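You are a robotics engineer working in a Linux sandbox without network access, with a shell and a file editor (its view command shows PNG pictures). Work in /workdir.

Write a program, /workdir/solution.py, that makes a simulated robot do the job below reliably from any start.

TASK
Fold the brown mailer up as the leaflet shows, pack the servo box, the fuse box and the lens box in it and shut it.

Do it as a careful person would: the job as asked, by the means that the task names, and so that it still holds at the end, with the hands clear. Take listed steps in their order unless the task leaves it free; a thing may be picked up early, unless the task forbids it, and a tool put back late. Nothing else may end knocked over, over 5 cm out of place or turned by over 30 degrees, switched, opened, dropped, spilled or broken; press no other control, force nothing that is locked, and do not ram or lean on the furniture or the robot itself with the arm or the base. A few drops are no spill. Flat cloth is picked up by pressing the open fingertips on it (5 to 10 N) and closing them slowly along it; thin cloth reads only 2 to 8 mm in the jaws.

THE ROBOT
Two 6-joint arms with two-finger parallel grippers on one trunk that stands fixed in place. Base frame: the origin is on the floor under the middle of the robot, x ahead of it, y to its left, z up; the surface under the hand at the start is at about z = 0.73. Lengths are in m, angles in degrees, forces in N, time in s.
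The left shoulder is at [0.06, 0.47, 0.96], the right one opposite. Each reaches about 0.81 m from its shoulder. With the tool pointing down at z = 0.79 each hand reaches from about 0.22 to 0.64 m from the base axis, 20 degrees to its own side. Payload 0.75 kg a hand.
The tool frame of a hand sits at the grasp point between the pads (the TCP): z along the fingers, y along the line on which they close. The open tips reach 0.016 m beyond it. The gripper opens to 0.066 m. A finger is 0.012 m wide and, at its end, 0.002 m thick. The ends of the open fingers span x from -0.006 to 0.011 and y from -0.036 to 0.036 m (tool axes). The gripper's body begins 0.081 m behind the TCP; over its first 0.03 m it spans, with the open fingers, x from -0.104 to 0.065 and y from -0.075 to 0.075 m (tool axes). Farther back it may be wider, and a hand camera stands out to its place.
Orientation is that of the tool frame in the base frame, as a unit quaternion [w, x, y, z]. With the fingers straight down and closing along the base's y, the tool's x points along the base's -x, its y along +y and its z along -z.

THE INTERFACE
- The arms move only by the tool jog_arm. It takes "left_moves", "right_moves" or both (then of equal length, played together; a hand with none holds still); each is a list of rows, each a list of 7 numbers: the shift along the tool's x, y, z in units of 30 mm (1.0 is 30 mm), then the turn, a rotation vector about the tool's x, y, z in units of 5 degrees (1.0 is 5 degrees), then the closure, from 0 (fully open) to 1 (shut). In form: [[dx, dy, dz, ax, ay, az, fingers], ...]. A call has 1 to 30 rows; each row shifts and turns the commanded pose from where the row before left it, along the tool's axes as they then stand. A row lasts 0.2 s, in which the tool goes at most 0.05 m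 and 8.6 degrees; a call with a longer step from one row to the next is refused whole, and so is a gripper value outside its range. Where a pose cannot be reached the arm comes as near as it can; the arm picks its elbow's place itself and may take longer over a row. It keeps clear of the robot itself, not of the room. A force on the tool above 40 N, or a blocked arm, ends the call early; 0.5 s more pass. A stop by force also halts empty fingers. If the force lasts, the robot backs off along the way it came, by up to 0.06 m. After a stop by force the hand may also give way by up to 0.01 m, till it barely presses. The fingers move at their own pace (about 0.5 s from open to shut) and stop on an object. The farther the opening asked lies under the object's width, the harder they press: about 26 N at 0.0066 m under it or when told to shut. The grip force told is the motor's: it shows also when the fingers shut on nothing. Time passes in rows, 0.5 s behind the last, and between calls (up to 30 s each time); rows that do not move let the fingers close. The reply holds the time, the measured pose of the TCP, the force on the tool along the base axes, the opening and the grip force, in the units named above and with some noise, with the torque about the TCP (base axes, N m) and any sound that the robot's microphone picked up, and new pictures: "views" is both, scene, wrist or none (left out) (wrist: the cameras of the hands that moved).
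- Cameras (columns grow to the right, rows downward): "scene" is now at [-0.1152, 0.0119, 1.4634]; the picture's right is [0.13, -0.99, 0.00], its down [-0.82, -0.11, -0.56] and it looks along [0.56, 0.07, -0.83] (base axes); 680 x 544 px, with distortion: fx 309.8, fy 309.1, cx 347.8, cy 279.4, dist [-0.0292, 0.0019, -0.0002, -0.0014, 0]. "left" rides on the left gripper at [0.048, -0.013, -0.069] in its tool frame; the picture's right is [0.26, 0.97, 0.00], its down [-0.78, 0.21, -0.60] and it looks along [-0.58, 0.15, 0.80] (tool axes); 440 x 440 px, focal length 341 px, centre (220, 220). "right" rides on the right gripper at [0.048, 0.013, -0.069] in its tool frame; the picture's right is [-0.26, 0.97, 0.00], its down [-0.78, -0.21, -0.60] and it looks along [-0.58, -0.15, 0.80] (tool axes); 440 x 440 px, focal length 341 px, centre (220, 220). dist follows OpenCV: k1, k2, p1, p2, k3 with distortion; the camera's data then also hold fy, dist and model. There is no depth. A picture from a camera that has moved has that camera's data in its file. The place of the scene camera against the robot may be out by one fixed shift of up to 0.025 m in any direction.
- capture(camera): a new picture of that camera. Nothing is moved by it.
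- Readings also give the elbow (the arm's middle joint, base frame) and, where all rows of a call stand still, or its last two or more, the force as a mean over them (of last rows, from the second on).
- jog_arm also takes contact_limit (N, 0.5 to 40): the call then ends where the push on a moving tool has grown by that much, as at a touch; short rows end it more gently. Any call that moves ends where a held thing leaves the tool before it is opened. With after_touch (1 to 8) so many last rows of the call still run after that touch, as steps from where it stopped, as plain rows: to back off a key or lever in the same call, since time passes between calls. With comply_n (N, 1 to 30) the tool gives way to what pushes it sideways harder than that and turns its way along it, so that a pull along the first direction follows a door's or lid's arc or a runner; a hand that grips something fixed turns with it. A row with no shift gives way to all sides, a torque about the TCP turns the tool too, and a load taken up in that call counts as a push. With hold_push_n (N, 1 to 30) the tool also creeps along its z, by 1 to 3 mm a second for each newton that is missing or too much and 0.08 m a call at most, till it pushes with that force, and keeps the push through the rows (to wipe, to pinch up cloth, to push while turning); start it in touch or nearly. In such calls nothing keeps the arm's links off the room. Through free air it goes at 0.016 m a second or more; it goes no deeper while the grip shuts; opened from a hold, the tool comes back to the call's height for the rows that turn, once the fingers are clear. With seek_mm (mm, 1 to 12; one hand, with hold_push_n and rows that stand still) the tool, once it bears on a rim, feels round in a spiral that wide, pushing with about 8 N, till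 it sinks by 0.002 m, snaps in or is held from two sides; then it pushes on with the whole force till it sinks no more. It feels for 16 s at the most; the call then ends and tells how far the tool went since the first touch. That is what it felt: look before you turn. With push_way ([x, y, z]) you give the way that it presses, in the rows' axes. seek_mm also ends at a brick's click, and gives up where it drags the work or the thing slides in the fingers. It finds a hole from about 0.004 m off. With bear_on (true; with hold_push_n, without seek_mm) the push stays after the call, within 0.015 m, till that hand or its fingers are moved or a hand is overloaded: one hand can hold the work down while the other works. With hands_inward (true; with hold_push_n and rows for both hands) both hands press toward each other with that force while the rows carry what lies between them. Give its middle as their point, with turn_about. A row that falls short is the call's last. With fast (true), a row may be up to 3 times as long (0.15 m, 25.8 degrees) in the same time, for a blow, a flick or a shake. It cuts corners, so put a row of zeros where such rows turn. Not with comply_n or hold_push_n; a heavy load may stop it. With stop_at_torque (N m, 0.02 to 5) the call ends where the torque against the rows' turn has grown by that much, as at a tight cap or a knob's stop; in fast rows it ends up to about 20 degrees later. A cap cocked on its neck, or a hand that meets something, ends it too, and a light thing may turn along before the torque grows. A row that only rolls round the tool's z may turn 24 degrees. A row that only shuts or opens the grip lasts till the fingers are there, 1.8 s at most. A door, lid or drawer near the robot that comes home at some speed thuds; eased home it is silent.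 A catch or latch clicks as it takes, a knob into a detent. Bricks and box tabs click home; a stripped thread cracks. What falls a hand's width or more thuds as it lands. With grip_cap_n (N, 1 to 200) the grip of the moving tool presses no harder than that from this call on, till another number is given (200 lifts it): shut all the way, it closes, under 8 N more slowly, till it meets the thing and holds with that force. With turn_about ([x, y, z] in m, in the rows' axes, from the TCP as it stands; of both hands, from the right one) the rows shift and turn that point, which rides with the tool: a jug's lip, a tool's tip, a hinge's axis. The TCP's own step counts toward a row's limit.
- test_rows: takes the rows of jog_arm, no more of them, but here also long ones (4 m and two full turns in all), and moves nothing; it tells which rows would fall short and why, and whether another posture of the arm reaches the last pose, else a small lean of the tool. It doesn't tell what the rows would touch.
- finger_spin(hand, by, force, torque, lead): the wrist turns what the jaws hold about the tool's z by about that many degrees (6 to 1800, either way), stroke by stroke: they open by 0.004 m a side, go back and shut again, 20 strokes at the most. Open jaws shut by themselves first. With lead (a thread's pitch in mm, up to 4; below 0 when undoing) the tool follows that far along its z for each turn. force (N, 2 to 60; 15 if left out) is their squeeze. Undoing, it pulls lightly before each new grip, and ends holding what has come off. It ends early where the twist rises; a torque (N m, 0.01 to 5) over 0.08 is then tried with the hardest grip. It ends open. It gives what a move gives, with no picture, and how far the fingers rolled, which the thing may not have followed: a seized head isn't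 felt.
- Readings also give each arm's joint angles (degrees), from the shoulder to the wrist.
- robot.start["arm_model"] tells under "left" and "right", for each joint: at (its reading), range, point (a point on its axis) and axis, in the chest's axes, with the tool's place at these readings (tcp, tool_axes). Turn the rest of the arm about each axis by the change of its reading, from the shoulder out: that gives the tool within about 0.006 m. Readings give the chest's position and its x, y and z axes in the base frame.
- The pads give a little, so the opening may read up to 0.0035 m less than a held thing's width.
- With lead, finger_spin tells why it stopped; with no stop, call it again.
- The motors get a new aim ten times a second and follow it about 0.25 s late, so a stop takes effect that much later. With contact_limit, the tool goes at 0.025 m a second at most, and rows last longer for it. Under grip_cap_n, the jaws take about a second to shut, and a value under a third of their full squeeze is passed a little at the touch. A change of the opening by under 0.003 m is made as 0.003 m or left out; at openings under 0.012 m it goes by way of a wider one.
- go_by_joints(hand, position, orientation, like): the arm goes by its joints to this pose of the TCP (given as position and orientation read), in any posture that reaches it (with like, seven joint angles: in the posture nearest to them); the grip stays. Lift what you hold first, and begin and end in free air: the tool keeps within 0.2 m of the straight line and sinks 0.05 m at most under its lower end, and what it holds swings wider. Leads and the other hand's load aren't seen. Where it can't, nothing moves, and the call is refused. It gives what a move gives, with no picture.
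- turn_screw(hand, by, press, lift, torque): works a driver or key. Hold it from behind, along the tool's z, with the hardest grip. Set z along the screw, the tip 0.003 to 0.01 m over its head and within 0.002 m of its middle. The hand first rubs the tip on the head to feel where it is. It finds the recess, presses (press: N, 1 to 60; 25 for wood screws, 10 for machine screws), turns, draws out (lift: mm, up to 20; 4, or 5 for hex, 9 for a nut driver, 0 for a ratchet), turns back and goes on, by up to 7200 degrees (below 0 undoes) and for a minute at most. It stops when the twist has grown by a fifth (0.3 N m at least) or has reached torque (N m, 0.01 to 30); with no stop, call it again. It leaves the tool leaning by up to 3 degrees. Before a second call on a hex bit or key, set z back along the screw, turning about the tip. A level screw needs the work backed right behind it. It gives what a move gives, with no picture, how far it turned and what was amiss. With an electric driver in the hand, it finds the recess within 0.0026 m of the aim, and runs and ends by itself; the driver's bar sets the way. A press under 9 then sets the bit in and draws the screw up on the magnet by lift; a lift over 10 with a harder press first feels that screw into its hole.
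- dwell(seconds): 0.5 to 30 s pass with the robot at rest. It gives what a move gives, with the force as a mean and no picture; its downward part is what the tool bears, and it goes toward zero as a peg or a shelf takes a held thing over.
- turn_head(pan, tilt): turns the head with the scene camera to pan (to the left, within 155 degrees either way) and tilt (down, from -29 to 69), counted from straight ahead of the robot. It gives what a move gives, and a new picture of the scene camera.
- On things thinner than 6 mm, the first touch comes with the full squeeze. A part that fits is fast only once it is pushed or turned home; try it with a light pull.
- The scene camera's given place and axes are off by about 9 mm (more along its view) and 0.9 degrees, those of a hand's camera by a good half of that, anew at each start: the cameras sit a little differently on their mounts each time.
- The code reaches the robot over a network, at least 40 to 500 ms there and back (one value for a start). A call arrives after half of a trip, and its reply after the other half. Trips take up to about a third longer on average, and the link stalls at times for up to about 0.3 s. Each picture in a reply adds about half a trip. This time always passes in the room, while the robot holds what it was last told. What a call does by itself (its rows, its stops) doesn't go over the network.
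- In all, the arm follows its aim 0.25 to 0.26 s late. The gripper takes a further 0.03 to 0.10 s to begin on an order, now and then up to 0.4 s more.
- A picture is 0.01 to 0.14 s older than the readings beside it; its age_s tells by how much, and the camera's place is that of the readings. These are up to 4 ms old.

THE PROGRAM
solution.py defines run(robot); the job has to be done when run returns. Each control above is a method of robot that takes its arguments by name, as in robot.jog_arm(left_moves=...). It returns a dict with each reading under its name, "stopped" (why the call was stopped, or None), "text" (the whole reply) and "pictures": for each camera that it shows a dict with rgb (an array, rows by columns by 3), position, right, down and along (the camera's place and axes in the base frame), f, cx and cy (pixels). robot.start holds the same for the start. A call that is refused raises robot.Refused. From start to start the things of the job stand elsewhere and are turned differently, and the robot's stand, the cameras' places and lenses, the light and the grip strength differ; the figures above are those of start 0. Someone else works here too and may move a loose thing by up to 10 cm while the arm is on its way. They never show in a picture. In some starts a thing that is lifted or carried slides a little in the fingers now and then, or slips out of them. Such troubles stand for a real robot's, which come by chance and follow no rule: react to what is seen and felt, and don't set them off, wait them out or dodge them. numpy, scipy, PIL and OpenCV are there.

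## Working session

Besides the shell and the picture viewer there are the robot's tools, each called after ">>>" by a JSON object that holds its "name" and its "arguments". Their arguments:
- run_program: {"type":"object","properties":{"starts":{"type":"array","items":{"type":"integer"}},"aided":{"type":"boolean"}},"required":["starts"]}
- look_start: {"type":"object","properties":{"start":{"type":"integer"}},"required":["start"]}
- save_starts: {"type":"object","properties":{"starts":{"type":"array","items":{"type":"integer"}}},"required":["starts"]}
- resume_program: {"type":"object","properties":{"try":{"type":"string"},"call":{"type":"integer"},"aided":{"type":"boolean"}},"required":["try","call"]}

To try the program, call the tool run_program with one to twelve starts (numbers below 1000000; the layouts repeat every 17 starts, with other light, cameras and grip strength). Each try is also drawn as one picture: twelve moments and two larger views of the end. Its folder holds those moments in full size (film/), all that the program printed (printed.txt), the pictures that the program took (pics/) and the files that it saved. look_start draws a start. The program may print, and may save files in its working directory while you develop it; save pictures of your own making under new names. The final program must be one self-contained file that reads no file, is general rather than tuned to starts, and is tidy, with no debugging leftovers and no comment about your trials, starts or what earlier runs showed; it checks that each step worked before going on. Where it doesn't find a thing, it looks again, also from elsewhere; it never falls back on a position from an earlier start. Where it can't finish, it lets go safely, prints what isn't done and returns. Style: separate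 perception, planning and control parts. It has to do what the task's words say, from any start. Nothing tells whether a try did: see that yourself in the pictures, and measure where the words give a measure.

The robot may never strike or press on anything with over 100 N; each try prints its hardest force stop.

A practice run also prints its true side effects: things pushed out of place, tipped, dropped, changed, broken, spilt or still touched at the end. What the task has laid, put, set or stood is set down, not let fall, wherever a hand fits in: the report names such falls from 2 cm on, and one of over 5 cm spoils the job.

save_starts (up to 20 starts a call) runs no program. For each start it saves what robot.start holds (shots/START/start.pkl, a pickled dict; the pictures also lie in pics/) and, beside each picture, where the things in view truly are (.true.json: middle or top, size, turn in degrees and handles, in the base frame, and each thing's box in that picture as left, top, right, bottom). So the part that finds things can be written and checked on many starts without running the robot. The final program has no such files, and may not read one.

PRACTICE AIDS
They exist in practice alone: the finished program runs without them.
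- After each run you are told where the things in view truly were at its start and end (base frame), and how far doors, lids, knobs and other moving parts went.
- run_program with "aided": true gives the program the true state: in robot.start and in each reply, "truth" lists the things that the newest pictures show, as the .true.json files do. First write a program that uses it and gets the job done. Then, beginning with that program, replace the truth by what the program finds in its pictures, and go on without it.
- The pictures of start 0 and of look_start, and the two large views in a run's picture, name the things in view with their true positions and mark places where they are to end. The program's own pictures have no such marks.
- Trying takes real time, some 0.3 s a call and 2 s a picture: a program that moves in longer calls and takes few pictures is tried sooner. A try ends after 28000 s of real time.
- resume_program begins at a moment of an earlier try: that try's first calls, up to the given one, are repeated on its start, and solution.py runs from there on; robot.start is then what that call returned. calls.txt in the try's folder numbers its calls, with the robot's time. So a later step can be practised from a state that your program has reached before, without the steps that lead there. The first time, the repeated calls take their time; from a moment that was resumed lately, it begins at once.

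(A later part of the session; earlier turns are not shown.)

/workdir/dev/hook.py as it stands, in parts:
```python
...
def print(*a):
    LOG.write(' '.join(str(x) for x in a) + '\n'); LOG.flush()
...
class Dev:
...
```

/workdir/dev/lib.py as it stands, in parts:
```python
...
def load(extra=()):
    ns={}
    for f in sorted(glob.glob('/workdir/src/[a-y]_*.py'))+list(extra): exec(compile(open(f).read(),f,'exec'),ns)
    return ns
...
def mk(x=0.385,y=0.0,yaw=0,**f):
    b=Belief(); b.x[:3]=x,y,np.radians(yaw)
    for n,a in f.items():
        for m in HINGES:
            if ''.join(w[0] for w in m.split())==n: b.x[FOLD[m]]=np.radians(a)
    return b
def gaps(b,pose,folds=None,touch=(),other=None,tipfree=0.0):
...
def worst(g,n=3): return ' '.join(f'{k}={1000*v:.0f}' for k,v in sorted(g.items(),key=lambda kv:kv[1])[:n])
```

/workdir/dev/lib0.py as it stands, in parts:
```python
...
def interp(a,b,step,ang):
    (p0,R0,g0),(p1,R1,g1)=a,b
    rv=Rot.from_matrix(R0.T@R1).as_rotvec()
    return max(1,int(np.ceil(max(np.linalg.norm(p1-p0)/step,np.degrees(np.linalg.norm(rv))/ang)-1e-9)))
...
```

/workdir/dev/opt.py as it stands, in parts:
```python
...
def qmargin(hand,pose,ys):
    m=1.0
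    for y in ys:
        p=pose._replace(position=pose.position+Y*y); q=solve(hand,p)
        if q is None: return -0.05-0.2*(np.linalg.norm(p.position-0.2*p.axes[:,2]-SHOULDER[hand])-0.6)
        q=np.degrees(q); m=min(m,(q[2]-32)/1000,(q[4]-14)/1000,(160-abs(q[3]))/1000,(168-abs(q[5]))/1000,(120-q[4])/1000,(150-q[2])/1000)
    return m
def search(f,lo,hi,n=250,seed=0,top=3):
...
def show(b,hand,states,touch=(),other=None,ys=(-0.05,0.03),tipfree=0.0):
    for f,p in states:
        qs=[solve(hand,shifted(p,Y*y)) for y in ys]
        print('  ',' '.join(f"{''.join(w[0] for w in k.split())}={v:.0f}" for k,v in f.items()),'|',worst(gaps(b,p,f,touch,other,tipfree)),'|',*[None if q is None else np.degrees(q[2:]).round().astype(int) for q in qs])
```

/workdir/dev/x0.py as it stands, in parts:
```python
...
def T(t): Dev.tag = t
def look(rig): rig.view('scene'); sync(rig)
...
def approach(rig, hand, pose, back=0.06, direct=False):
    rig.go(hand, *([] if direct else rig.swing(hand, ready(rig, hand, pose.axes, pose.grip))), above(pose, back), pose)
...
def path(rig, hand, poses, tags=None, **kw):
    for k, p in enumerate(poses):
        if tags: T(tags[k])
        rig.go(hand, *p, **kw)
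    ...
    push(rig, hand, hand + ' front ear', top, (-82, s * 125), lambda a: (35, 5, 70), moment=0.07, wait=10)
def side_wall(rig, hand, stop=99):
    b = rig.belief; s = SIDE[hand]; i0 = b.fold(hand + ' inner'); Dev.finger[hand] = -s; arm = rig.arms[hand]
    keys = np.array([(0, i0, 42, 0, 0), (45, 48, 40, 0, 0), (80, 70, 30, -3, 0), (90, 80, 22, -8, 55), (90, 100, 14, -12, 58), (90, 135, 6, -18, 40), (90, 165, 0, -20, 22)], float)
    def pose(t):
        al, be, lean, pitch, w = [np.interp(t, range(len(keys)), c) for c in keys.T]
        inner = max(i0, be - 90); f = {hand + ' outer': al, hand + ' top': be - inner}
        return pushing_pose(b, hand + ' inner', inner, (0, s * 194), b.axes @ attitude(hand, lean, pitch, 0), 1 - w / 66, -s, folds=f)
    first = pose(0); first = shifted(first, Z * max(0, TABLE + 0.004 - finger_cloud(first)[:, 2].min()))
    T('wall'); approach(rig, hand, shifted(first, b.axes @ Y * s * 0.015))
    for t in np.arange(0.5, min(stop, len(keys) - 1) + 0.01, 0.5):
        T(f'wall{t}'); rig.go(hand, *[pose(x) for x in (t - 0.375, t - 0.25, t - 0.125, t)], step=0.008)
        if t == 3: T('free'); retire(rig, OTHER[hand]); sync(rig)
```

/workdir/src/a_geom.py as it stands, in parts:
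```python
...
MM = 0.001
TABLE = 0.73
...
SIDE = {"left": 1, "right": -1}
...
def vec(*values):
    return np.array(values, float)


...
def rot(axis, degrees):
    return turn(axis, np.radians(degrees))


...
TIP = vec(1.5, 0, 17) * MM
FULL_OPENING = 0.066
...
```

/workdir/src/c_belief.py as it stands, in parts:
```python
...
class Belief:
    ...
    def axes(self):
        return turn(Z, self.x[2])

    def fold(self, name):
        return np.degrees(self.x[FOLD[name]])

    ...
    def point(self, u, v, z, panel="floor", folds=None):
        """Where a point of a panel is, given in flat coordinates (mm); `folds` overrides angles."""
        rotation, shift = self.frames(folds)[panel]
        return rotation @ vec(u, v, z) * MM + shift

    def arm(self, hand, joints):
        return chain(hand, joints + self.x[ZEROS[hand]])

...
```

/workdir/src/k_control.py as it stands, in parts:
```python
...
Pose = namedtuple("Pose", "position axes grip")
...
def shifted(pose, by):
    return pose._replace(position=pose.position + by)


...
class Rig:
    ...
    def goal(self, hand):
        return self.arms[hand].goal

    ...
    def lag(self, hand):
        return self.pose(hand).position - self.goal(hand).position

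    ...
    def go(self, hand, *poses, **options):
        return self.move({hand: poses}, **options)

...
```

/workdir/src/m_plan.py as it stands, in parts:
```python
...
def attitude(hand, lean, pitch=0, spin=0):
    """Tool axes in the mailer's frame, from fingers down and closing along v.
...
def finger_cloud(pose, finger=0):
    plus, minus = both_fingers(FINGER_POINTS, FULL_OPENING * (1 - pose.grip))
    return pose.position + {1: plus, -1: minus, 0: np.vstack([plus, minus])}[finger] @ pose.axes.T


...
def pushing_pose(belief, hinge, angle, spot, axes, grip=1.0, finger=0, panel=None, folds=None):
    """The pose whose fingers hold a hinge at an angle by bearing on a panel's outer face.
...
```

```bash
cd /workdir; cat src/c_belief.py; cat dev/lib.py dev/opt.py dev/mont.py; ls runs | tail -8; ls runs/039*/ runs/039*/pics
```

```text
# ----------------------------------------------------------------------------
# Perception
# ----------------------------------------------------------------------------

class View:
    """A picture with the readings that belong to it."""

    def __init__(self, name, reply):
        picture = reply["pictures"][name]
        self.name, self.rgb = name, np.ascontiguousarray(picture["rgb"])
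        self.focal = vec(picture["f"], picture.get("fy", picture["f"]))
        self.centre = vec(picture["cx"], picture["cy"])
        self.dist = picture.get("dist", np.zeros(5))
        self.position = vec(*picture["position"])
        self.axes = Rotation.from_matrix(np.array([picture[k] for k in ("right", "down", "along")]).T).as_matrix()
        self.joints = {hand: read_joints(reply, hand) for hand in SIDE}
        self.opening = {hand: reply[hand + "_gripper_width"] for hand in SIDE}
        if name in SIDE:
            position, axes = read_pose(reply, name)
            self.position, self.axes = axes.T @ (self.position - position), axes.T @ self.axes
        self.smooth = cv2.GaussianBlur(self.rgb.astype(np.float32), (0, 0), 0.8)


class Camera:
    """A view's camera at an estimated pose."""

    def __init__(self, view, position, axes):
        self.view, self.position, self.axes = view, position, axes

    def depth(self, points):
        return (points - self.position) @ self.axes[:, 2]

    def project(self, points):
        local = (points - self.position) @ self.axes
        p = local[..., :2] / np.maximum(local[..., 2:], 0.005)
        k1, k2, p1, p2 = self.view.dist[:4]
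        if k1:
            p = np.clip(p, -2, 2)
            x, y, r2 = p[..., 0], p[..., 1], (p * p).sum(-1)
            p = p * (1 + k1 * r2 + k2 * r2 * r2)[..., None] + np.stack(
                [2 * p1 * x * y + p2 * (r2 + 2 * x * x), p1 * (r2 + 2 * y * y) + 2 * p2 * x * y], -1)
        return p * self.view.focal + self.view.centre

    def gradient(self, points, normals):
        """How many pixels along `normals` the points' pictures move for each metre that they move."""
        here = self.project(points)
        return np.stack([((self.project(points + 1e-5 * d) - here) * normals).sum(-1) / 1e-5 for d in (X, Y, Z)], -1)


POSE = slice(0, 3)
FOLD = {name: 3 + k for k, name in enumerate(HINGES)}
ZEROS = {"left": slice(19, 25), "right": slice(25, 31)}
MOUNT = {"left": slice(31, 37), "right": slice(37, 43), "scene": slice(43, 49)}
JITTER = slice(49, 55)


class Belief:
    """Gaussian estimate of the mailer's pose and folds, the joints' zero errors and the cameras' mounts.

    The last six entries hold the pose error of the one picture that is being fitted.
    """

    def __init__(self):
        self.x = np.zeros(JITTER.stop)
        spread = np.full(JITTER.stop, 1e-4)
        spread[POSE] = 0.3, 0.3, 1.0
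        for hand in SIDE:
            spread[ZEROS[hand]] = np.radians([1.2, 0.7, 0.7, 3.5, 2.0, 3.0])
            spread[MOUNT[hand]] = [4 * MM] * 3 + [0.007] * 3
        spread[MOUNT["scene"]] = [15 * MM] * 3 + [0.012] * 3
        self.cov = np.diag(spread ** 2)

    def copy(self):
        other = Belief()
        other.x, other.cov = self.x.copy(), self.cov.copy()
        return other

    def reset(self, index, value, spread):
        self.x[index] = value
        self.cov[index, :] = 0
        self.cov[:, index] = 0
        self.loosen(index, spread)

    def loosen(self, index, spread):
        extra = np.zeros(len(self.x))
        extra[index] = np.square(spread)
        self.cov += np.diag(extra)

    def spread(self, index):
        return np.sqrt(np.diag(self.cov)[index])

    @property
    def origin(self):
        return vec(self.x[0], self.x[1], TABLE)

    @property
    def axes(self):
        return turn(Z, self.x[2])

    def fold(self, name):
        return np.degrees(self.x[FOLD[name]])

    def frames(self, folds=None):
        angles = {name: self.x[k] for name, k in FOLD.items()}
        angles.update({name: np.radians(angle) for name, angle in (folds or {}).items()})
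        return panel_frames(self.origin, self.axes, angles)

    def point(self, u, v, z, panel="floor", folds=None):
        """Where a point of a panel is, given in flat coordinates (mm); `folds` overrides angles."""
        rotation, shift = self.frames(folds)[panel]
        return rotation @ vec(u, v, z) * MM + shift

    def arm(self, hand, joints):
        return chain(hand, joints + self.x[ZEROS[hand]])

    def camera(self, view):
        mount, jitter = self.x[MOUNT[view.name]], self.x[JITTER]
        position, axes = view.position + mount[:3], from_rotvec(mount[3:]) @ view.axes
        if view.name in SIDE:
            tool, tool_axes = self.arm(view.name, view.joints[view.name])[:2]
            position, axes = tool + tool_axes @ position, tool_axes @ axes
        return Camera(view, position + jitter[:3], from_rotvec(jitter[3:]) @ axes)

    def jacobian(self, view, panels, points, gradients):
        """Change of measurements with the state, given their gradients in the places of panel points."""
        rows = np.zeros((len(points), len(self.x)))

        def swing(pivot, axis):
            return (np.cross(axis, points - pivot) * gradients).sum(1)

        rows[:, :2], rows[:, 2] = gradients[:, :2], swing(self.origin, Z)
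        frames = self.frames()
        for name, column in FOLD.items():
            moved = np.isin(panels, [p for p in PANELS if name in lineage(p)])
            rotation, shift = frames[name]
            rows[:, column] = moved * swing(rotation @ PANELS[name].hinge + shift, rotation @ PANELS[name].axis)
        eye, carrier = self.camera(view).position, np.eye(3)
        if view.name in SIDE:
            _, carrier, pivots, directions = self.arm(view.name, view.joints[view.name])
            rows[:, ZEROS[view.name]] = -np.stack([swing(*joint) for joint in zip(pivots, directions)], 1)
        for columns, axes in ((MOUNT[view.name], carrier), (JITTER, np.eye(3))):
            rows[:, columns] = -np.hstack([gradients @ axes, np.cross(points - eye, gradients) @ axes])
        return rows


def robot_mask(belief, view):
    """The pixels that the hands and forearms may cover."""
    camera, mask = belief.camera(view), np.zeros(view.rgb.shape[:2], np.uint8)
    for hand in SIDE:
        tool, axes, pivots, _ = belief.arm(hand, view.joints[hand])
        parts = both_fingers(FINGER, view.opening[hand])
        solids = [tool + part @ axes.T for part in (parts if hand == view.name else parts + HAND_BODY)]
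        if hand != view.name:
            solids.append(np.vstack([pivots[k] + box_corners([-30] * 3, [30] * 3) for k in (2, 3)]))
        for solid in solids:
            between = np.vstack([(solid[:, None] * t + solid * (1 - t)).reshape(-1, 3) for t in (0.2, 0.5, 1)])
            between = between[camera.depth(between) > 0.015]
            if len(between):
                cv2.fillConvexPoly(mask, cv2.convexHull(camera.project(between).astype(np.int32)), 1)
    dark = view.smooth.max(2) < 75
    near = cv2.dilate(mask, np.ones((41, 41), np.uint8)) > 0
    solid_dark = cv2.morphologyEx((dark & near).astype(np.uint8), cv2.MORPH_OPEN, np.ones((7, 7), np.uint8))
    return cv2.dilate(mask | solid_dark, np.ones((9, 9), np.uint8))


def card_mask(view):
    """The pixels that have the colour of brown card."""
    red, green, blue = np.moveaxis(np.log(view.smooth + 4), 2, 0)
    warmth = red - blue
    return (warmth > 0.24) & (warmth < 0.85) & (red - green > 0.12 * warmth) & (red - green < 0.62 * warmth)


class TableMap:
    """A grid over the table, seen from above; rows run along x and columns along y."""

    def __init__(self, cell):
        self.cell, self.corner = cell, vec(0.05, -0.5)
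        rows, columns = np.mgrid[0:int(0.75 / cell), 0:int(1.15 / cell)]
        self.places = self.corner + cell * np.stack([rows, columns], -1)

    def sample(self, camera, image, height):
        points = np.dstack([self.places, np.full(self.places.shape[:2], TABLE + height)])
        pixels = np.where(camera.depth(points)[..., None] > 0.03, camera.project(points), -9)
        return cv2.remap(image.astype(np.float32), pixels.astype(np.float32), None, cv2.INTER_LINEAR)


def match_blank(belief, view, yaws):
    """Where the flat blank seems to lie in a view: x, y, yaw and the share of it that is matched."""
    grid, half = TableMap(4 * MM), 78
    evidence = np.where(robot_mask(belief, view) | (view.smooth.max(2) < 60), 0, np.where(card_mask(view), 1, -1))
    evidence = np.pad(grid.sample(belief.camera(view), evidence, CARD), half)
    best = (-np.inf,)
    for yaw in yaws:
        shape = np.zeros((2 * half + 1,) * 2, np.uint8)
        for panel in PANELS.values():
            cells = (panel.outline @ turn(Z, yaw).T)[:, 1::-1] / grid.cell + half
            cv2.fillPoly(shape, [np.round(16 * cells).astype(np.int32)], 1, shift=4)
        template = 2 * shape.astype(np.float32) - cv2.dilate(shape, np.ones((13, 13), np.uint8))
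        scores = cv2.matchTemplate(evidence, template, cv2.TM_CCORR) / np.abs(template).sum()
        cell = np.unravel_index(np.argmax(scores), scores.shape)
        best = max(best, (scores[cell], *grid.places[cell], yaw))
    return vec(*best[1:]), best[0]


RIM_PANELS, RIM_POINTS, RIM_NORMALS, RIM_OPEN = rim_samples()


def find_steps(image, mask, pixels, normals, reach):
    """Offsets along the normals at which the image falls most steeply, and which of them are clear."""
    offsets = np.arange(-np.ceil(reach.max()) - 3, np.ceil(reach.max()) + 3.1, 0.5)
    line = pixels[:, None] + offsets[:, None] * normals[:, None]
    where = [line[..., 1], line[..., 0]]
    values = np.where(map_coordinates(mask, where, order=0, cval=1), np.nan, map_coordinates(image, where, order=1))
    fall, offsets = np.nan_to_num(values[:, :-6] - values[:, 6:]), offsets[3:-3]
    score = fall * np.exp(-0.5 * (offsets / reach[:, None]) ** 2) * (np.abs(offsets) < reach[:, None] + 1)
    peak = np.clip(score.argmax(1), 1, len(offsets) - 2)
    before, at, after = (fall[np.arange(len(pixels)), peak + k] for k in (-1, 0, 1))
    fine = np.clip(0.5 * (before - after) / np.minimum(before - 2 * at + after, -1e-6), -1, 1)
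    return offsets[peak] + 0.5 * fine, (at > 14) & (before > 0) & (after > 0)


def fit_blank(belief, view, seen_at=None):
    """The belief after fitting the flat blank's outline in a view, and the number of edge points that agree.

    `seen_at` is the pose that the blank seems to have in this view; the fit begins there.
    """
    prior = belief.copy()
    prior.reset(JITTER, 0, [0.5 * MM] * 3 + [0.002] * 3)
    fit, information = prior.copy(), np.linalg.inv(prior.cov)
    mask, image = robot_mask(prior, view), view.smooth[..., 0] - view.smooth[..., 2]
    panels, flat, outward = RIM_PANELS[RIM_OPEN], RIM_POINTS[RIM_OPEN] + Z * CARD / 2, RIM_NORMALS[RIM_OPEN]
    agreeing = 0
    for reach in (14, 14, 10, 7, 5, 3, 3):
        camera, points = fit.camera(view), fit.origin + flat @ fit.axes.T
        guess, axes = points, fit.axes
        if seen_at is not None:
            axes = turn(Z, seen_at[2])
            guess, seen_at = vec(*seen_at[:2], TABLE) + flat @ axes.T, None
        pixels = camera.project(guess)
        tangents = camera.project(guess + 1e-4 * np.cross(Z, outward) @ axes.T) - pixels
        normals = tangents[:, ::-1] * (-1, 1) / (np.linalg.norm(tangents, axis=1, keepdims=True) + 1e-12)
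        normals *= np.sign(((camera.project(guess + 1e-4 * outward @ axes.T) - pixels) * normals).sum(1))[:, None]
        offsets, good = find_steps(image, mask, pixels, normals, np.full(len(pixels), reach))
        good &= camera.depth(guess) > 0.03
        if good.sum() < 25:
            return belief, 0
        edges, normals = (pixels + offsets[:, None] * normals)[good], normals[good]
        noise, errors = max(0.5, reach / 5), offsets[good]
        for _ in range(3):
            weights = 0.25 / (noise ** 2 + errors ** 2)
            camera, points = fit.camera(view), fit.origin + flat[good] @ fit.axes.T
            errors = ((edges - camera.project(points)) * normals).sum(1)
            rows = fit.jacobian(view, panels[good], points, camera.gradient(points, normals))
            fit.cov = np.linalg.inv(information + rows.T @ (weights[:, None] * rows))
            step = fit.cov @ (rows.T @ (weights * errors) - information @ (fit.x - prior.x))
            fit.x += step
            errors = errors - rows @ step
        agreeing = int((np.abs(errors) < 1.2).sum())
    fit.reset(JITTER, 0, 1e-4)
    return fit, agreeing

import glob,pickle,sys,time,json
def load(extra=()):
    ns={}
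    for f in sorted(glob.glob('/workdir/src/[a-y]_*.py'))+list(extra): exec(compile(open(f).read(),f,'exec'),ns)
    return ns
globals().update({k:v for k,v in load().items() if not k.startswith('__')})
np.set_printoptions(precision=3,suppress=True,linewidth=200)
def solve(hand,pose,near=None):
    s=SIDE[hand]
    if near is None:
        near=np.radians([-s*55,0,90,0,60,0]); q=inverse_kinematics(hand,pose.position,pose.axes,near)
        if q is None: return None
        if q[4]<0: q=q+[0,0,0,np.pi,0,np.pi]; q[4]*=-1
        q[3]=wrap(q[3]); q[5]=wrap(q[5]); return q
    return inverse_kinematics(hand,pose.position,pose.axes,near)
def mk(x=0.385,y=0.0,yaw=0,**f):
    b=Belief(); b.x[:3]=x,y,np.radians(yaw)
    for n,a in f.items():
        for m in HINGES:
            if ''.join(w[0] for w in m.split())==n: b.x[FOLD[m]]=np.radians(a)
    return b
def gaps(b,pose,folds=None,touch=(),other=None,tipfree=0.0):
    fr=b.frames(folds); F=finger_cloud(pose); B=body_cloud(pose); tipp=pose.position+pose.axes@TIP
    Fs=F[(tipp-F)@pose.axes[:,2]>=tipfree-1e-9][::3]; out={}
    for n in PANELS:
        out[n]=panel_gap(fr,n,B if n in touch else np.vstack([B,Fs]))
    out['table']=B[:,2].min()-TABLE
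    out['plate']=np.hypot(np.maximum(B[:,0]-0.18,0),np.maximum(B[:,2]-0.83,0)).min()
    if other is not None: out['hand']=cKDTree(np.vstack([body_cloud(other),finger_cloud(other)[::8]])).query(np.vstack([B,F[::8]]),distance_upper_bound=0.06)[0].min()
    return out
def worst(g,n=3): return ' '.join(f'{k}={1000*v:.0f}' for k,v in sorted(g.items(),key=lambda kv:kv[1])[:n])
import sys; sys.path.insert(0,'/workdir/dev')
from lib import *
def qmargin(hand,pose,ys):
    m=1.0
    for y in ys:
        p=pose._replace(position=pose.position+Y*y); q=solve(hand,p)
        if q is None: return -0.05-0.2*(np.linalg.norm(p.position-0.2*p.axes[:,2]-SHOULDER[hand])-0.6)
        q=np.degrees(q); m=min(m,(q[2]-32)/1000,(q[4]-14)/1000,(160-abs(q[3]))/1000,(168-abs(q[5]))/1000,(120-q[4])/1000,(150-q[2])/1000)
    return m
def search(f,lo,hi,n=250,seed=0,top=3):
    rng=np.random.default_rng(seed); lo,hi=np.array(lo,float),np.array(hi,float)
    P=[lo+(hi-lo)*rng.random(len(lo)) for _ in range(n)]; P=sorted([(f(p),tuple(p)) for p in P],reverse=True)[:top]; out=[]
    for s,p in P:
        p=np.array(p)
        for k in range(160):
            c=np.clip(p+(hi-lo)*rng.normal(size=len(lo))*0.12*0.985**k,lo,hi); t=f(c)
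            if t>s: s,p=t,c
        out.append((s,p))
    return out
def anchor(b,states,ys,lo,hi,hand='left',**kw):
    """states: list of (folds, other pose)"""
    pre=[(b.frames(f),None if o is None else cKDTree(np.vstack([body_cloud(o),finger_cloud(o)[::6]]))) for f,o in states]
    names=[[n for n in PANELS if abs(fr[n][0][2,2]-1)>1e-3] for fr,_ in pre]
    def ev(p,detail=False):
        pose=at_tip(b.point(p[0],p[1],3),attitude(hand,*p[2:])); g={'q':qmargin(hand,pose,ys)}
        if g['q']<0 and not detail: return g['q']-0.01
        B=body_cloud(pose); A=np.vstack([B,finger_cloud(pose)[::5]])
        g['table']=B[:,2].min()-TABLE-0.003; g['plate']=np.hypot(np.maximum(B[:,0]-0.18,0),np.maximum(B[:,2]-0.83,0)).min()
        for (fr,tree),ns in zip(pre,names):
            for n in ns: g[n]=min(g.get(n,1),panel_gap(fr,n,A))
            if tree is not None: g['hand']=min(g.get('hand',1),tree.query(A[::2],distance_upper_bound=0.05)[0].min()-0.005)
        if detail: return worst(g,4)
        v=np.array(list(g.values())); return -np.log(np.exp(-np.minimum(v,0.05)/0.003).sum())*0.003
    for s,p in search(ev,lo,hi,**kw): print('  ',np.round(p),ev(p,True))
def check(b,hand,states,ys,touch):
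    for f,p in states:
        q=solve(hand,p); print('  ',{k:round(v) for k,v in f.items()},worst(gaps(b,p,f,touch)),'q',round(1000*qmargin(hand,p,ys)),None if q is None else np.degrees(q[2:]).round())
def swung(pose, pivot, axis, angle):
    R = rot(axis, angle); return Pose(pivot + R @ (pose.position - pivot), R @ pose.axes, pose.grip)
def hinge_axes(out, flip, roll, tilt):
    y = out * flip
    return rot(np.cross(out, Z), roll) @ rot(y, tilt) @ np.array([np.cross(y, -Z), y, -Z]).T
def show(b,hand,states,touch=(),other=None,ys=(-0.05,0.03),tipfree=0.0):
    for f,p in states:
        qs=[solve(hand,shifted(p,Y*y)) for y in ys]
        print('  ',' '.join(f"{''.join(w[0] for w in k.split())}={v:.0f}" for k,v in f.items()),'|',worst(gaps(b,p,f,touch,other,tipfree)),'|',*[None if q is None else np.degrees(q[2:]).round().astype(int) for q in qs])
import sys
from PIL import Image, ImageDraw
def mont(files,out,cols=3,scale=1.0):
    ims=[Image.open(f).convert('RGB') for f in files]
    ims=[i.resize((int(i.width*scale),int(i.height*scale)),Image.LANCZOS) for i in ims]
    w=max(i.width for i in ims);h=max(i.height for i in ims)
    W=Image.new('RGB',(w*cols,h*((len(ims)+cols-1)//cols)))
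    for k,i in enumerate(ims):
        ImageDraw.Draw(i).text((3,3),files[k].split('/')[-1],fill=(255,255,0))
        W.paste(i,((k%cols)*w,(k//cols)*h))
    W.save(out)
if __name__=='__main__':
    mont(sys.argv[4:],sys.argv[1],int(sys.argv[2]),float(sys.argv[3]))
032_start4
033_start4
034_start4
035_start4
036_start4
037_start4
038_start4
039_start4
runs/039_start4/:
calls.txt
film
film.png
log.pkl
log.txt
pics
printed.txt
solution.py
state_S1.pkl
state_S2.pkl

runs/039_start4/pics:
242_left.json
242_left.png
246_left.json
246_left.png
```

```bash
cd /workdir; bash dev/L 160 190 260
```

```text
/workdir/runs/039_start4
#171 wall r:8,-219,17 e8,1,12 F-7,-9,22 w0.0/26 M389,7,6 f=63 b=62 li=23 rbe=88 ri=20
#172 wall0.5 r:3,-185,51 e3,-4,-1 F1,-2,-5 w0.0/26 M388,7,6 f=63 b=62 rfe=97 rbe=88 ro=11 rt=9 ri=38
#173 wall1.0 r:4,-142,83 e4,-4,-2 F-0,-3,-3 w0.0/26 M388,7,6 f=63 b=62 rfe=97 rbe=88 ro=36 rt=13 ri=48
#174 wall1.5 r:3,-106,90 e3,-3,-2 F-5,-6,2 w0.0/26 M388,7,6 f=63 rfe=97 rbe=88 ro=68 rt=8 ri=37
#175 wall2.0 r:5,-70,86 e4,-0,2 F-4,-6,3 w0.0/26 M388,7,6 f=63 rfe=97 rbe=94 ro=92 rt=8 ri=38
#176 wall2.5 r:3,-61,81 e3,-0,2 F0,-0,5 w27.6/1 M388,7,6 f=63 rfe=101 rbe=101 ro=95 rt=11 ri=46
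#177 wall3.0 r:3,-51,75 e2,2,2 F2,1,5 w54.8/0 M388,7,6 f=63 b=62 rfe=109 rbe=107 ro=98 rt=14 ri=56
#178 free l:-10,227,175 e-0,0,2 F6,-3,-2 w0.0/24 M388,7,6 f=63 b=62 li=23 rfe=105 rbe=105 ro=97 rt=14 ri=60
#179 wall3.5 r:4,-50,68 e4,2,2 F-4,-6,4 w57.8/0 M388,8,6 f=63 b=62 li=23 rfe=108 rbe=107 ro=98 rt=13 ri=71
#180 wall4.0 r:4,-51,62 e4,1,3 F-3,-3,4 w57.8/0 M388,8,6 f=63 b=62 li=23 rfe=108 rbe=107 ro=98 rt=13 ri=83
#181 wall4.5 r:5,-50,56 e4,5,9 F-5,-6,10 w47.8/1 M388,7,6 f=63 b=63 li=23 rfe=108 rbe=108 ro=98 rt=13 ri=91
#182 wall5.0 r:6,-47,56 e4,13,17 F-3,-2,14 w39.2/1 M388,7,6 f=64 b=63 li=23 rfe=109 rbe=108 ro=99 rt=17 ri=88
#183 wall5.5 r:6,-50,55 e4,14,22 F-8,-8,21 w36.8/18 M388,7,6 f=64 b=63 li=23 rfe=107 rbe=106 ro=98 rt=12 ri=95
#184 wall6.0 r:8,-51,55 e5,18,26 F-7,-6,22 w34.8/27 M390,9,5 f=64 b=63 li=23 rfe=104 rbe=104 ro=96 rt=6 ri=104
== S1 at call 184 M390,9,5 f=64 b=63 li=23 rfe=104 rbe=104 ro=96 rt=6 ri=104
#185 pinch r:6,-57,55 e4,16,24 F1,5,12 w31.8/33 M390,9,5 f=64 b=64 li=23 rfe=99 rbe=99 ro=94 rt=-3 ri=117
#186 pinch r:7,-67,54 e5,10,24 F-1,0,15 w25.4/28 M390,9,5 f=64 b=64 li=23 rfe=92 rbe=92 ro=91 rt=7 ri=117
#187 pinch M390,9,6 f=64 b=64 li=23 rfe=91 rbe=91 ro=90 rt=9 ri=116
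== S2 at call 187 M390,9,6 f=64 b=64 li=23 rfe=91 rbe=91 ro=90 rt=9 ri=116
#188 pinch l:-103,-4,142 e-0,-1,0 F-2,5,2 w65.6/0 M390,9,6 f=64 b=64 rfe=90 rbe=90 ro=90 rt=9 ri=116
#189 pinch M390,9,6 f=64 b=64 rfe=90 rbe=90 ro=90 rt=9 ri=116 left
#190 pinch l:-11,-30,146 e-104,-34,-0 F-10,7,1 w66.0/1 M393,7,6 f=65 b=64 rfe=90 rbe=90 ro=90 rt=10 ri=117
```

View /workdir/runs/039_start4/film.png

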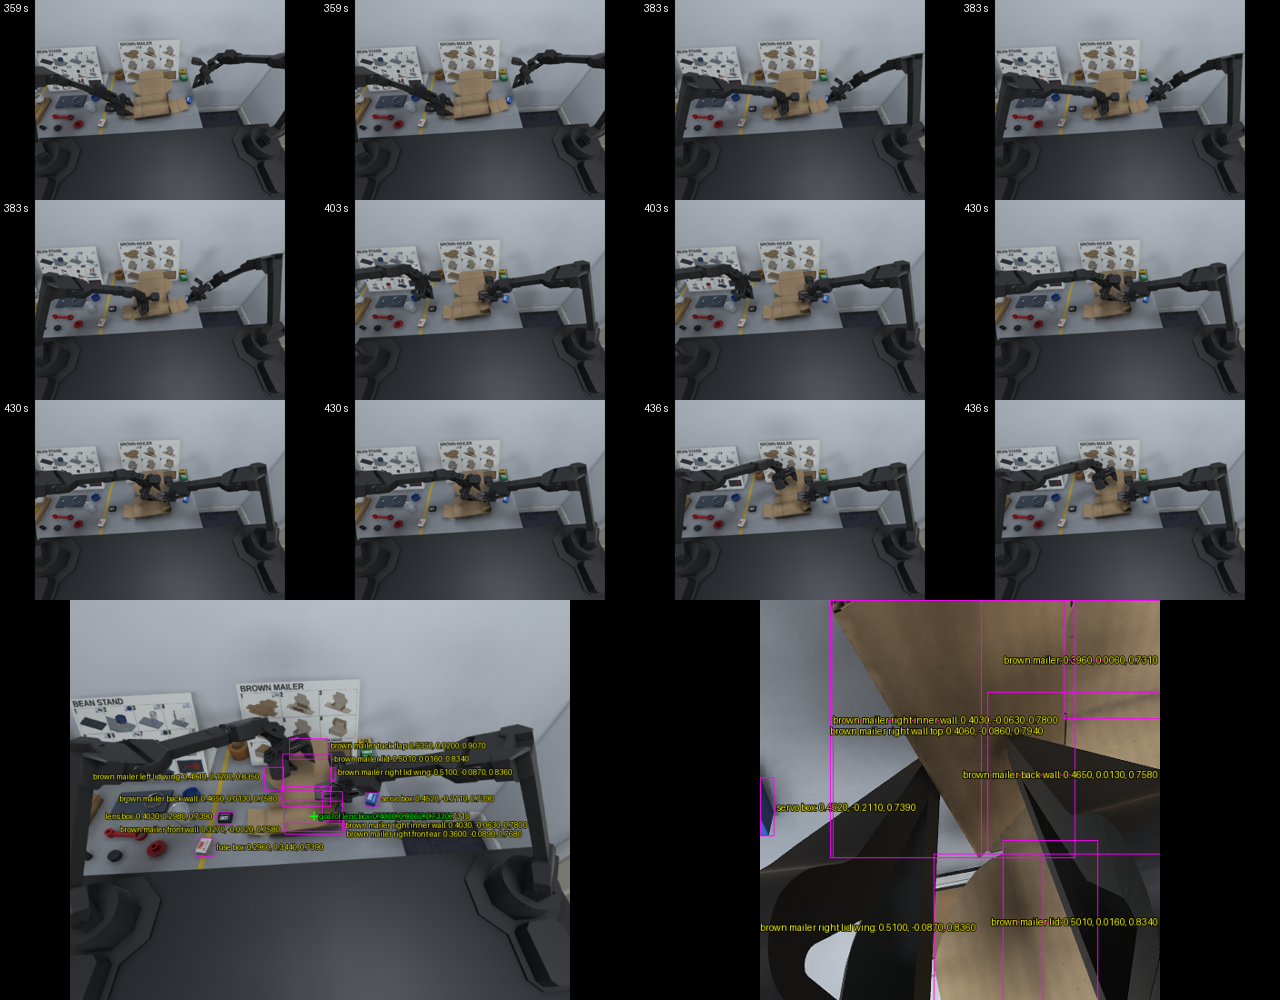

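```bash
cd /workdir; python3 dev/mont.py /tmp/m.png 2 1.6 runs/039_start4/pics/*.png; ls runs/039_start4/film
```

```text
00_359s.png
01_359s.png
02_383s.png
03_383s.png
04_383s.png
05_403s.png
06_403s.png
07_430s.png
08_430s.png
09_430s.png
10_436s.png
11_436s.png
```

View /tmp/m.png

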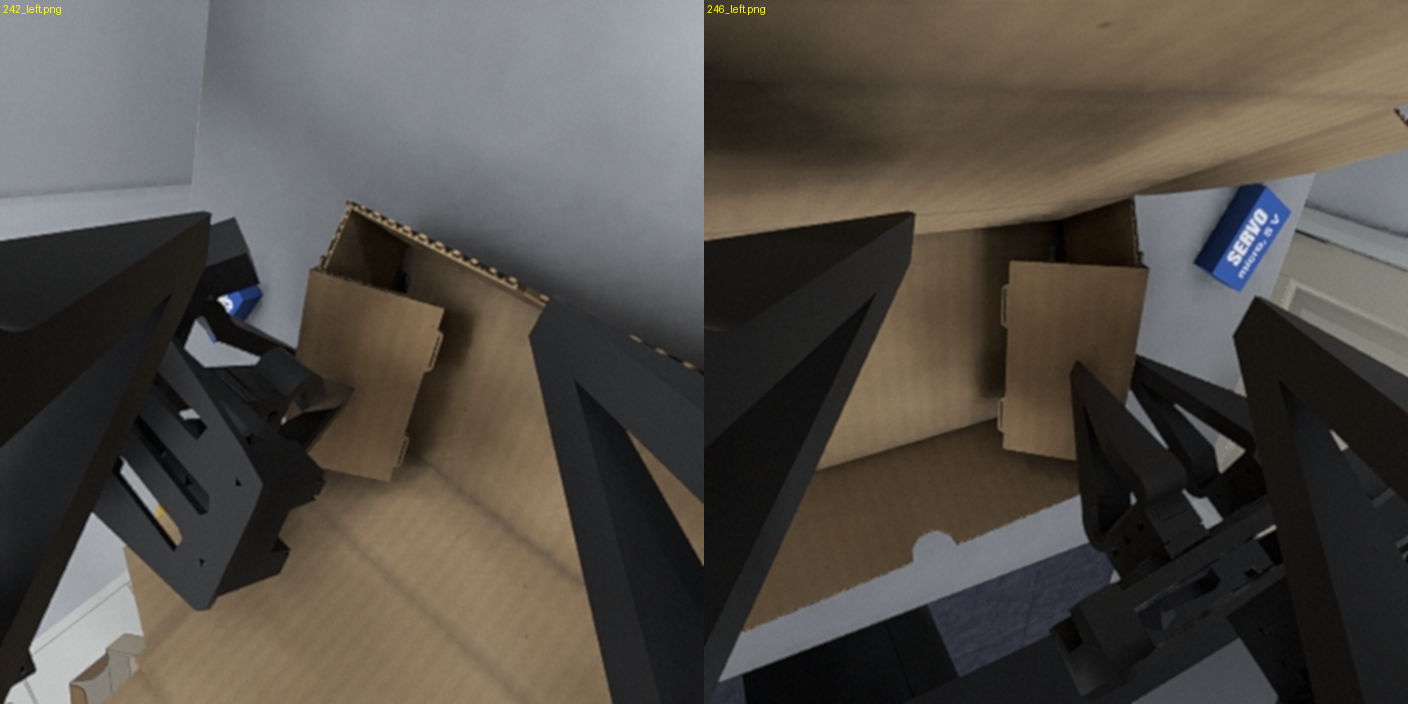

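```bash
cd /workdir; cat >> dev/x0.py <<'EOF'
def ear_hold_pose(b, hand, share, lean=50, spin=90, over=12):
    s = SIDE[hand]; axes = b.axes @ attitude(hand, lean, 0, spin)
    folds = {w: b.fold(w) + share * (92 - b.fold(w)) for w in ('front', 'back')}
    f, k = (b.point(sign * 103.3, s * 133, 1.5, f'{hand} {w} ear', folds) for sign, w in ((-1, 'front'), (1, 'back')))
    width = min(FULL_OPENING, (k - f) @ b.axes @ X - 14 * MM)
    flank = TIP + vec(np.sign(spin) * (5.75 + 0.3 * over), 0, -over) * MM
    return Pose((f + k) / 2 - axes @ flank, axes, 1 - width / FULL_OPENING), flank
def hold_ears(rig, hand, force=12):
    b = rig.belief; T('ears'); Dev.finger[hand] = 0; arm = rig.arms[hand]
    first, arm.pusher = ear_hold_pose(b, hand, 0)
    approach(rig, hand, shifted(first, Z * 0.012)); rig.go(hand, shifted(first, -rig.lag(hand) * (1, 1, 0)), step=0.004)
    arm.push = -Z * 6; rig.go(hand, first, hold=1)
    for part in ((0.1, 0.2, 0.3), (0.4, 0.5, 0.6), (0.7, 0.8, 0.9, 1.0)):
        T(f'ears{part[-1]}'); rig.go(hand, *[ear_hold_pose(b, hand, x)[0] for x in part], step=0.002)
    arm.push = -Z * force; rig.go(hand, rig.goal(hand), hold=1); look(rig)
EOF
cat > /tmp/t.py <<'EOF'
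import sys; sys.path.insert(0,'/workdir/dev')
from opt import *
exec(open('/workdir/dev/x0.py').read())
for hand in ('right','left'):
  b=mk(f=63,b=62,rfe=97,rbe=88,lfe=97,lbe=88,ri=22,li=22,rw=20)
  for spin in (90,-90):
    for lean in (40,50,58):
        print(hand,spin,lean); show(b,hand,[({'front':63+29*x,'back':62+30*x},ear_hold_pose(b,hand,x,lean,spin)[0]) for x in (0,1)],touch=(hand+' front ear',hand+' back ear'),ys=(-0.05,0.1))
EOF
python3 /tmp/t.py
```

```text
right 90 40
   f=63 b=62 | right wing=23 front=41 back=41 | [ 112   69   35 -115] [ 85  54  32 -84]
   f=92 b=92 | right wing=-1 tuck=24 lid=24 | [ 112   72   35 -119] [ 85  56  31 -87]
right 90 50
   f=63 b=62 | right wing=22 front=40 back=41 | [ 115   87   42 -134] [  91   81   33 -111]
   f=92 b=92 | right wing=-1 tuck=26 lid=28 | [ 115   89   42 -138] [  90   83   33 -114]
right 90 58
   f=63 b=62 | right wing=25 front=40 back=40 | [ 116   96   50 -145] [  94   98   38 -129]
   f=92 b=92 | right wing=3 right inner=26 lid=31 | [ 116   98   50 -148] [  93  100   38 -131]
right -90 40
   f=63 b=62 | right wing=22 front=41 back=41 | [112  70  35  64] [86 55 32 95]
   f=92 b=92 | right wing=-1 lid=22 tuck=28 | [112  73  35  60] [86 57 31 92]
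right -90 50
   f=63 b=62 | right wing=22 right inner=28 front=41 | [115  87  42  45] [91 81 33 68]
   f=92 b=92 | right wing=-1 right inner=13 lid=27 | [115  90  42  41] [91 84 33 65]
right -90 58
   f=63 b=62 | right inner=9 right wing=24 table=33 | [117  96  50  34] [94 98 38 51]
   f=92 b=92 | right inner=2 right wing=2 table=17 | [116  98  50  31] [ 94 101  38  48]
left 90 40
   f=63 b=62 | left wing=37 front=41 back=41 | [ 96 -61  32  96] [118 -70  38 122]
   f=92 b=92 | left wing=-1 lid=23 tuck=24 | [ 96 -64  31  99] [118 -73  37 126]
left 90 50
   f=63 b=62 | left wing=36 front=40 back=41 | [100 -85  35 121] [120 -84  46 139]
   f=92 b=92 | left wing=-1 tuck=26 lid=28 | [100 -88  35 124] [120 -86  45 142]
left 90 58
   f=63 b=62 | left wing=37 front=40 back=40 | [103 -99  42 136] [121 -91  53 149]
   f=92 b=92 | left wing=6 left inner=26 lid=32 | [ 102 -102   42  139] [121 -93  53 152]
left -90 40
   f=63 b=62 | left wing=37 front=41 back=41 | [ 96 -62  32 -83] [118 -70  38 -57]
   f=92 b=92 | left wing=-1 lid=22 tuck=28 | [ 96 -65  31 -80] [118 -73  37 -53]
left -90 50
   f=63 b=62 | left inner=28 left wing=37 front=41 | [101 -86  36 -58] [120 -84  46 -40]
   f=92 b=92 | left wing=-1 left inner=13 lid=26 | [100 -89  35 -55] [120 -87  45 -37]
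left -90 58
   f=63 b=62 | left inner=9 table=33 left wing=36 | [ 103 -100   42  -44] [121 -91  53 -31]
   f=92 b=92 | left inner=2 left wing=7 table=17 | [ 103 -102   42  -41] [121 -93  53 -28]
```

```bash
cd /workdir; python3 - <<'EOF'
import pickle
L=pickle.load(open('runs/039_start4/log.pkl','rb'))
t=L[-1]['truth']
for n in ('brown mailer','lid','right wall top','right inner wall','tuck flap','right lid wing'): print(t[n])
print([k for k in t])
EOF
cat > /tmp/t.py <<'EOF'
import sys; sys.path.insert(0,'/workdir/dev')
from opt import *
exec(open('/workdir/dev/x0.py').read())
hand='left'; s=1
b=mk(f=92,b=92,rfe=90,rbe=90,lfe=90,lbe=90,ri=22,li=22,rw=20)
for al,be,w,lo,hi in ((0,22,0,35,48),(45,48,0,20,45),(80,70,0,5,40),(90,100,58,-10,25),(90,135,40,-10,15),(90,178,10,-5,5)):
    inner=max(22,be-90) ; f={hand+' outer':al,hand+' top':be-inner}
    for sp in (0,180):
        def ev(p,detail=False):
            pose=pushing_pose(b,hand+' inner',inner,(p[0],s*194),attitude(hand,p[1],p[2],p[3]),1-w/66,-s if sp==0 else s,folds=f)
            g=gaps(b,pose,{**f,hand+' inner':inner},(hand+' inner',hand+' top',hand+' outer',hand+' front ear',hand+' back ear','floor')); g['q']=qmargin(hand,pose,(-0.05,0.1))
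            if al==0: g['table']+=0.01
            return worst(g,4) if detail else min(g.values())
        r=search(ev,(-30,lo,-30,sp-15),(10,hi,15,sp+15),n=60,top=1)
        print(al,be,sp,np.round(r[0][1]),ev(r[0][1],True))
EOF
python3 /tmp/t.py
```

```text
{'name': 'brown mailer', 'centre': [0.396, 0.006, 0.731], 'size': [0.186, 0.113, 0.003], 'yaw': -84.0, 'tilt': 0, 'foot_top_z': [0.73, 0.733]}
{'name': 'brown mailer lid', 'centre': [0.501, 0.016, 0.834], 'moves': 'turns', 'axis': [0.1, -0.99, 0.0], 'pivot': [0.477, 0.014, 0.785], 'now': -0.2, 'shut_open': [90.0, 0.0]}
{'name': 'brown mailer right wall top', 'centre': [0.406, -0.086, 0.794], 'moves': 'turns', 'axis': [-0.99, -0.1, 0.0], 'pivot': [0.406, -0.087, 0.79], 'now': 10.8, 'shut_open': [90.0, 0.0]}
{'name': 'brown mailer right inner wall', 'centre': [0.403, -0.063, 0.78], 'handles': [[0.401, -0.046, 0.767]], 'moves': 'turns', 'axis': [-0.99, -0.1, 0.0], 'pivot': [0.405, -0.086, 0.797], 'now': 116.4, 'shut_open': [90.0, 0.0]}
{'name': 'brown mailer tuck flap', 'centre': [0.535, 0.02, 0.907], 'handles': [[0.543, 0.021, 0.924]], 'moves': 'turns', 'axis': [0.1, -0.99, 0.0], 'pivot': [0.524, 0.019, 0.884], 'now': 0.3, 'shut_open': [90.0, 0.0]}
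{'name': 'brown mailer right lid wing', 'centre': [0.51, -0.087, 0.836], 'handles': [[0.516, -0.107, 0.847]], 'moves': 'turns', 'axis': [-0.43, -0.04, -0.9], 'pivot': [0.509, -0.065, 0.833], 'now': 5.0, 'shut_open': [90.0, 0.0]}
['brown mailer', 'servo box', 'inside', 'fuse box', 'lens box', 'right outer wall', 'right wall top', 'right back ear', 'right inner wall', 'left back ear', 'right front ear', 'left inner wall', 'left wall top', 'right lid wing', 'back wall', 'left outer wall', 'measuring glass', 'left front ear', 'hopper cover', 'left lid wing', 'glass cradle', 'lid', 'front wall', 'tuck flap']
0 22 0 [-2. 35.  2.  4.] table=15 q=19 lid=39 right top=39
0 22 180 [  3.  36.  -2. 179.] table=14 q=16 right top=39 left inner=39
45 48 0 [-27.  22.  15.  12.] q=37 left wing=38 left top=39 tuck=39
45 48 180 [  3.  45.   1. 194.] q=24 left wing=36 tuck=39 lid=39
80 70 0 [-12.  26.   0.  -7.] q=23 left wing=23 tuck=24 lid=29
80 70 180 [-30.   5.  -9. 170.] q=26 tuck=26 lid=28 front=29
90 100 0 [ -9.  -4. -30.  -9.] tuck=22 front=22 q=23 left front ear=39
90 100 180 [ -1. -10. -26. 174.] q=31 lid=31 front=31 tuck=32
90 135 0 [  0.  -4. -30.  -6.] tuck=12 front=12 lid=18 q=21
90 135 180 [ 10.  -6. -28. 176.] front=23 lid=23 q=23 left wing=26
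90 178 0 [ 10.   3. -29. -13.] left wing=9 q=9 front=9 lid=10
90 178 180 [  5.  -3. -22. 177.] lid=17 front=17 q=18 left wing=19
```

```bash
cd /workdir; cat > /tmp/t.py <<'EOF'
import sys; sys.path.insert(0,'/workdir/dev')
from opt import *
hand='left'; s=1
for ear,sg,extra in (('back',1,{}),('front',-1,{'lbe':90})):
  b=mk(f=92,b=92,rfe=90,rbe=90,ri=22,li=22,rw=5,**extra); n=f'{hand} {ear} ear'
  def ev(p,detail=False):
    out=[]
    for a in (0,40,80,115,150):
        att=p[2:5]+(p[5:8]-p[2:5])*a/150
        pose=pushing_pose(b,n,a,(sg*p[0],s*p[1]),attitude(hand,*att))
        g=gaps(b,pose,{n:a},(n,)); g['q']=qmargin(hand,pose,(-0.05,0.1))
        out.append(worst(g,3) if detail else min(g.values()))
        if not detail and out[-1]<-0.01: return out[-1]
    return out if detail else min(out)
  for sp in ((-100,0),(30,130)):
    for sc,p in search(ev,(78,120,15,-35,sp[0],15,-35,sp[0]),(96,130,60,15,sp[1],60,15,sp[1]),n=80,top=1): print(ear,np.round(p),ev(p,True))
EOF
time python3 /tmp/t.py
```

```text
back [ 96. 122.  46. -19.  -7.  47. -30. -36.] ['left wing=10 q=14 left inner=26', 'q=13 left wing=16 left inner=22', 'left inner=11 q=12 left wing=21', 'q=11 left inner=17 left front ear=17', 'left wing=9 q=10 left front ear=10']
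back [ 89. 127.  43.  -3.  37.  48. -31.  47.] ['left wing=11 q=23 left outer=30', 'q=15 left wing=24 left inner=25', 'q=11 left wing=16 left inner=16', 'q=10 left wing=10 left front ear=13', 'left wing=9 q=10 left front ear=13']
front [ 92. 125.  40.  -3. -49.  53.  15.  -2.] ['q=11 left outer=32 front=34', 'q=19 left wing=26 front=30', 'left wing=10 left inner=14 left back ear=18', 'left back ear=9 left wing=10 left inner=12', 'left wing=8 front=8 left inner=12']
front [ 83. 124.  21.  -4. 117.  25.  -8.  87.] ['q=5 left outer=25 front=29', 'q=7 left outer=23 left wing=26', 'q=7 left wing=8 front=16', 'left wing=5 q=6 front=8', 'q=5 front=5 left wing=9']
real	0m13.153s
user	0m13.254s
sys	0m0.044s
```

```bash
cd /workdir; python3 - <<'EOF'
s=open('dev/x0.py').read()
s=s.replace("""def ear_hold_pose(b, hand, share, lean=50, spin=90, over=12):
    s = SIDE[hand]; axes = b.axes @ attitude(hand, lean, 0, spin)
""","""def ear_hold_pose(b, hand, share, lean=52, spin=90, over=14, skew=14):
    s = SIDE[hand]; axes = b.axes @ attitude(hand, lean, 0, spin) @ rot(vec(0.956, 0, 0.292), -s * skew)
""").replace("(k - f) @ b.axes @ X - 14 * MM","abs((k - f) @ axes[:, 1]) - 14 * MM")
i=s.index('def side_wall'); j=s.index('def ear_hold_pose')
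s=s[:i]+'''def wall_pose(b, hand, t, i0):
    s = SIDE[hand]
    keys = np.array([(0, i0, 38, 0, 0, 0), (45, 48, 36, -3, 0, 0), (80, 70, 20, -14, 0, 0), (90, 80, 10, -22, 55, 0), (90, 100, 3, -24, 58, 0), (90, 135, 0, -24, 46, 0), (90, 160, 0, -24, 28, 0)], float)
    al, be, lean, pitch, w, u = [np.interp(t, range(len(keys)), c) for c in keys.T]
    top = np.interp(be, (i0, 120, 160), (0, 15, 45)); f = {hand + ' outer': al, hand + ' top': top}
    return pushing_pose(b, hand + ' inner', be - top, (8, s * 196), b.axes @ attitude(hand, lean, pitch, 180), 1 - w / 66, s, folds=f), {**f, hand + ' inner': be - top}
def side_wall(rig, hand, stop=6):
    b = rig.belief; s = SIDE[hand]; i0 = b.fold(hand + ' inner'); Dev.finger[hand] = s; arm = rig.arms[hand]
    pose = lambda t: wall_pose(b, hand, t, i0)[0]
    first = pose(0); first = shifted(first, Z * max(0, TABLE + 0.004 - finger_cloud(first)[:, 2].min()))
    T('wall'); approach(rig, hand, shifted(first, b.axes @ Y * s * 0.025))
    for t in np.arange(0.5, stop + 0.01, 0.5):
        T(f'wall{t}'); rig.go(hand, *[pose(x) for x in (t - 0.375, t - 0.25, t - 0.125, t)], step=0.008)
'''+s[j:]
open('dev/x0.py','w').write(s)
EOF
cat > /tmp/t.py <<'EOF'
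import sys; sys.path.insert(0,'/workdir/dev')
from opt import *
exec(open('/workdir/dev/x0.py').read())
b=mk(f=63,b=62,rfe=97,rbe=88,lfe=97,lbe=88,ri=22,li=22,rw=5)
hand='left'
for skew in (14,-14): show(b,hand,[({'front':63+29*x,'back':62+30*x},ear_hold_pose(b,hand,x,skew=skew)[0]) for x in (0,1)],touch=(hand+' front ear',hand+' back ear'),ys=(-0.05,0.1))
o=ear_hold_pose(b,hand,1)[0]
b=mk(f=92,b=92,rfe=90,rbe=90,lfe=90,lbe=90,ri=22,li=22,rw=5); hand='right'
show(b,hand,[wall_pose(b,hand,t,22)[::-1] for t in np.arange(0,6.1,0.5)],(hand+' inner',hand+' top',hand+' outer',hand+' front ear',hand+' back ear','floor'),o,ys=(-0.05,0.1))
EOF
python3 /tmp/t.py
```

```text
   f=63 b=62 | front=30 left back ear=40 back=44 | [ 108 -121   25  147] [ 129 -113   40  159]
   f=92 b=92 | left wing=8 front=24 lid=35 | [ 108 -125   27  151] [ 129 -116   41  163]
   f=63 b=62 | left wing=13 back=32 lid=35 | [ 90 -72  52 114] [109 -68  59 131]
   f=92 b=92 | left wing=-1 tuck=13 lid=19 | [ 89 -73  51 117] [109 -70  58 134]
   ro=0 rt=0 ri=22 | table=3 right wing=39 left outer=39 | [121  76  38 125] [106  78  31 145]
   ro=22 rt=2 ri=33 | right inner=39 right wing=39 right outer=39 | [122  65  39 143] [105  62  32 166]
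   ro=45 rt=4 ri=44 | right wing=25 tuck=39 right outer=39 | [119  59  37 156] [  97   49   32 -176]
   ro=62 rt=6 ri=53 | right wing=19 tuck=36 lid=38 | [115  41  28 179] [  88   22   33 -148]
   ro=80 rt=7 ri=63 | tuck=1 lid=15 right wing=18 | [ 109   12   25 -148] [  76    0   39 -126]
   ro=85 rt=8 ri=67 | tuck=7 lid=12 right wing=15 | [ 110   -6   24 -131] [  75  -10   41 -117]
   ro=90 rt=9 ri=71 | tuck=13 lid=14 right wing=16 | [ 110  -23   25 -113] [  74  -20   44 -109]
   ro=90 rt=10 ri=80 | lid=15 tuck=15 right wing=16 | [ 108  -29   29 -107] [  71  -22   49 -107]
   ro=90 rt=12 ri=88 | right wing=17 lid=17 tuck=18 | [ 107  -33   33 -102] [  67  -25   53 -105]
   ro=90 rt=15 ri=103 | right wing=15 lid=18 tuck=21 | [ 106  -34   34 -100] [  65  -25   55 -104]
   ro=90 rt=26 ri=109 | right wing=16 lid=18 tuck=26 | [105 -35  35 -98] [  64  -26   56 -104]
   ro=90 rt=36 ri=112 | right wing=16 lid=19 front=24 | [105 -36  34 -97] [  64  -26   55 -103]
   ro=90 rt=45 ri=115 | right wing=16 lid=19 front=21 | [106 -37  33 -96] [  65  -27   54 -103]
```

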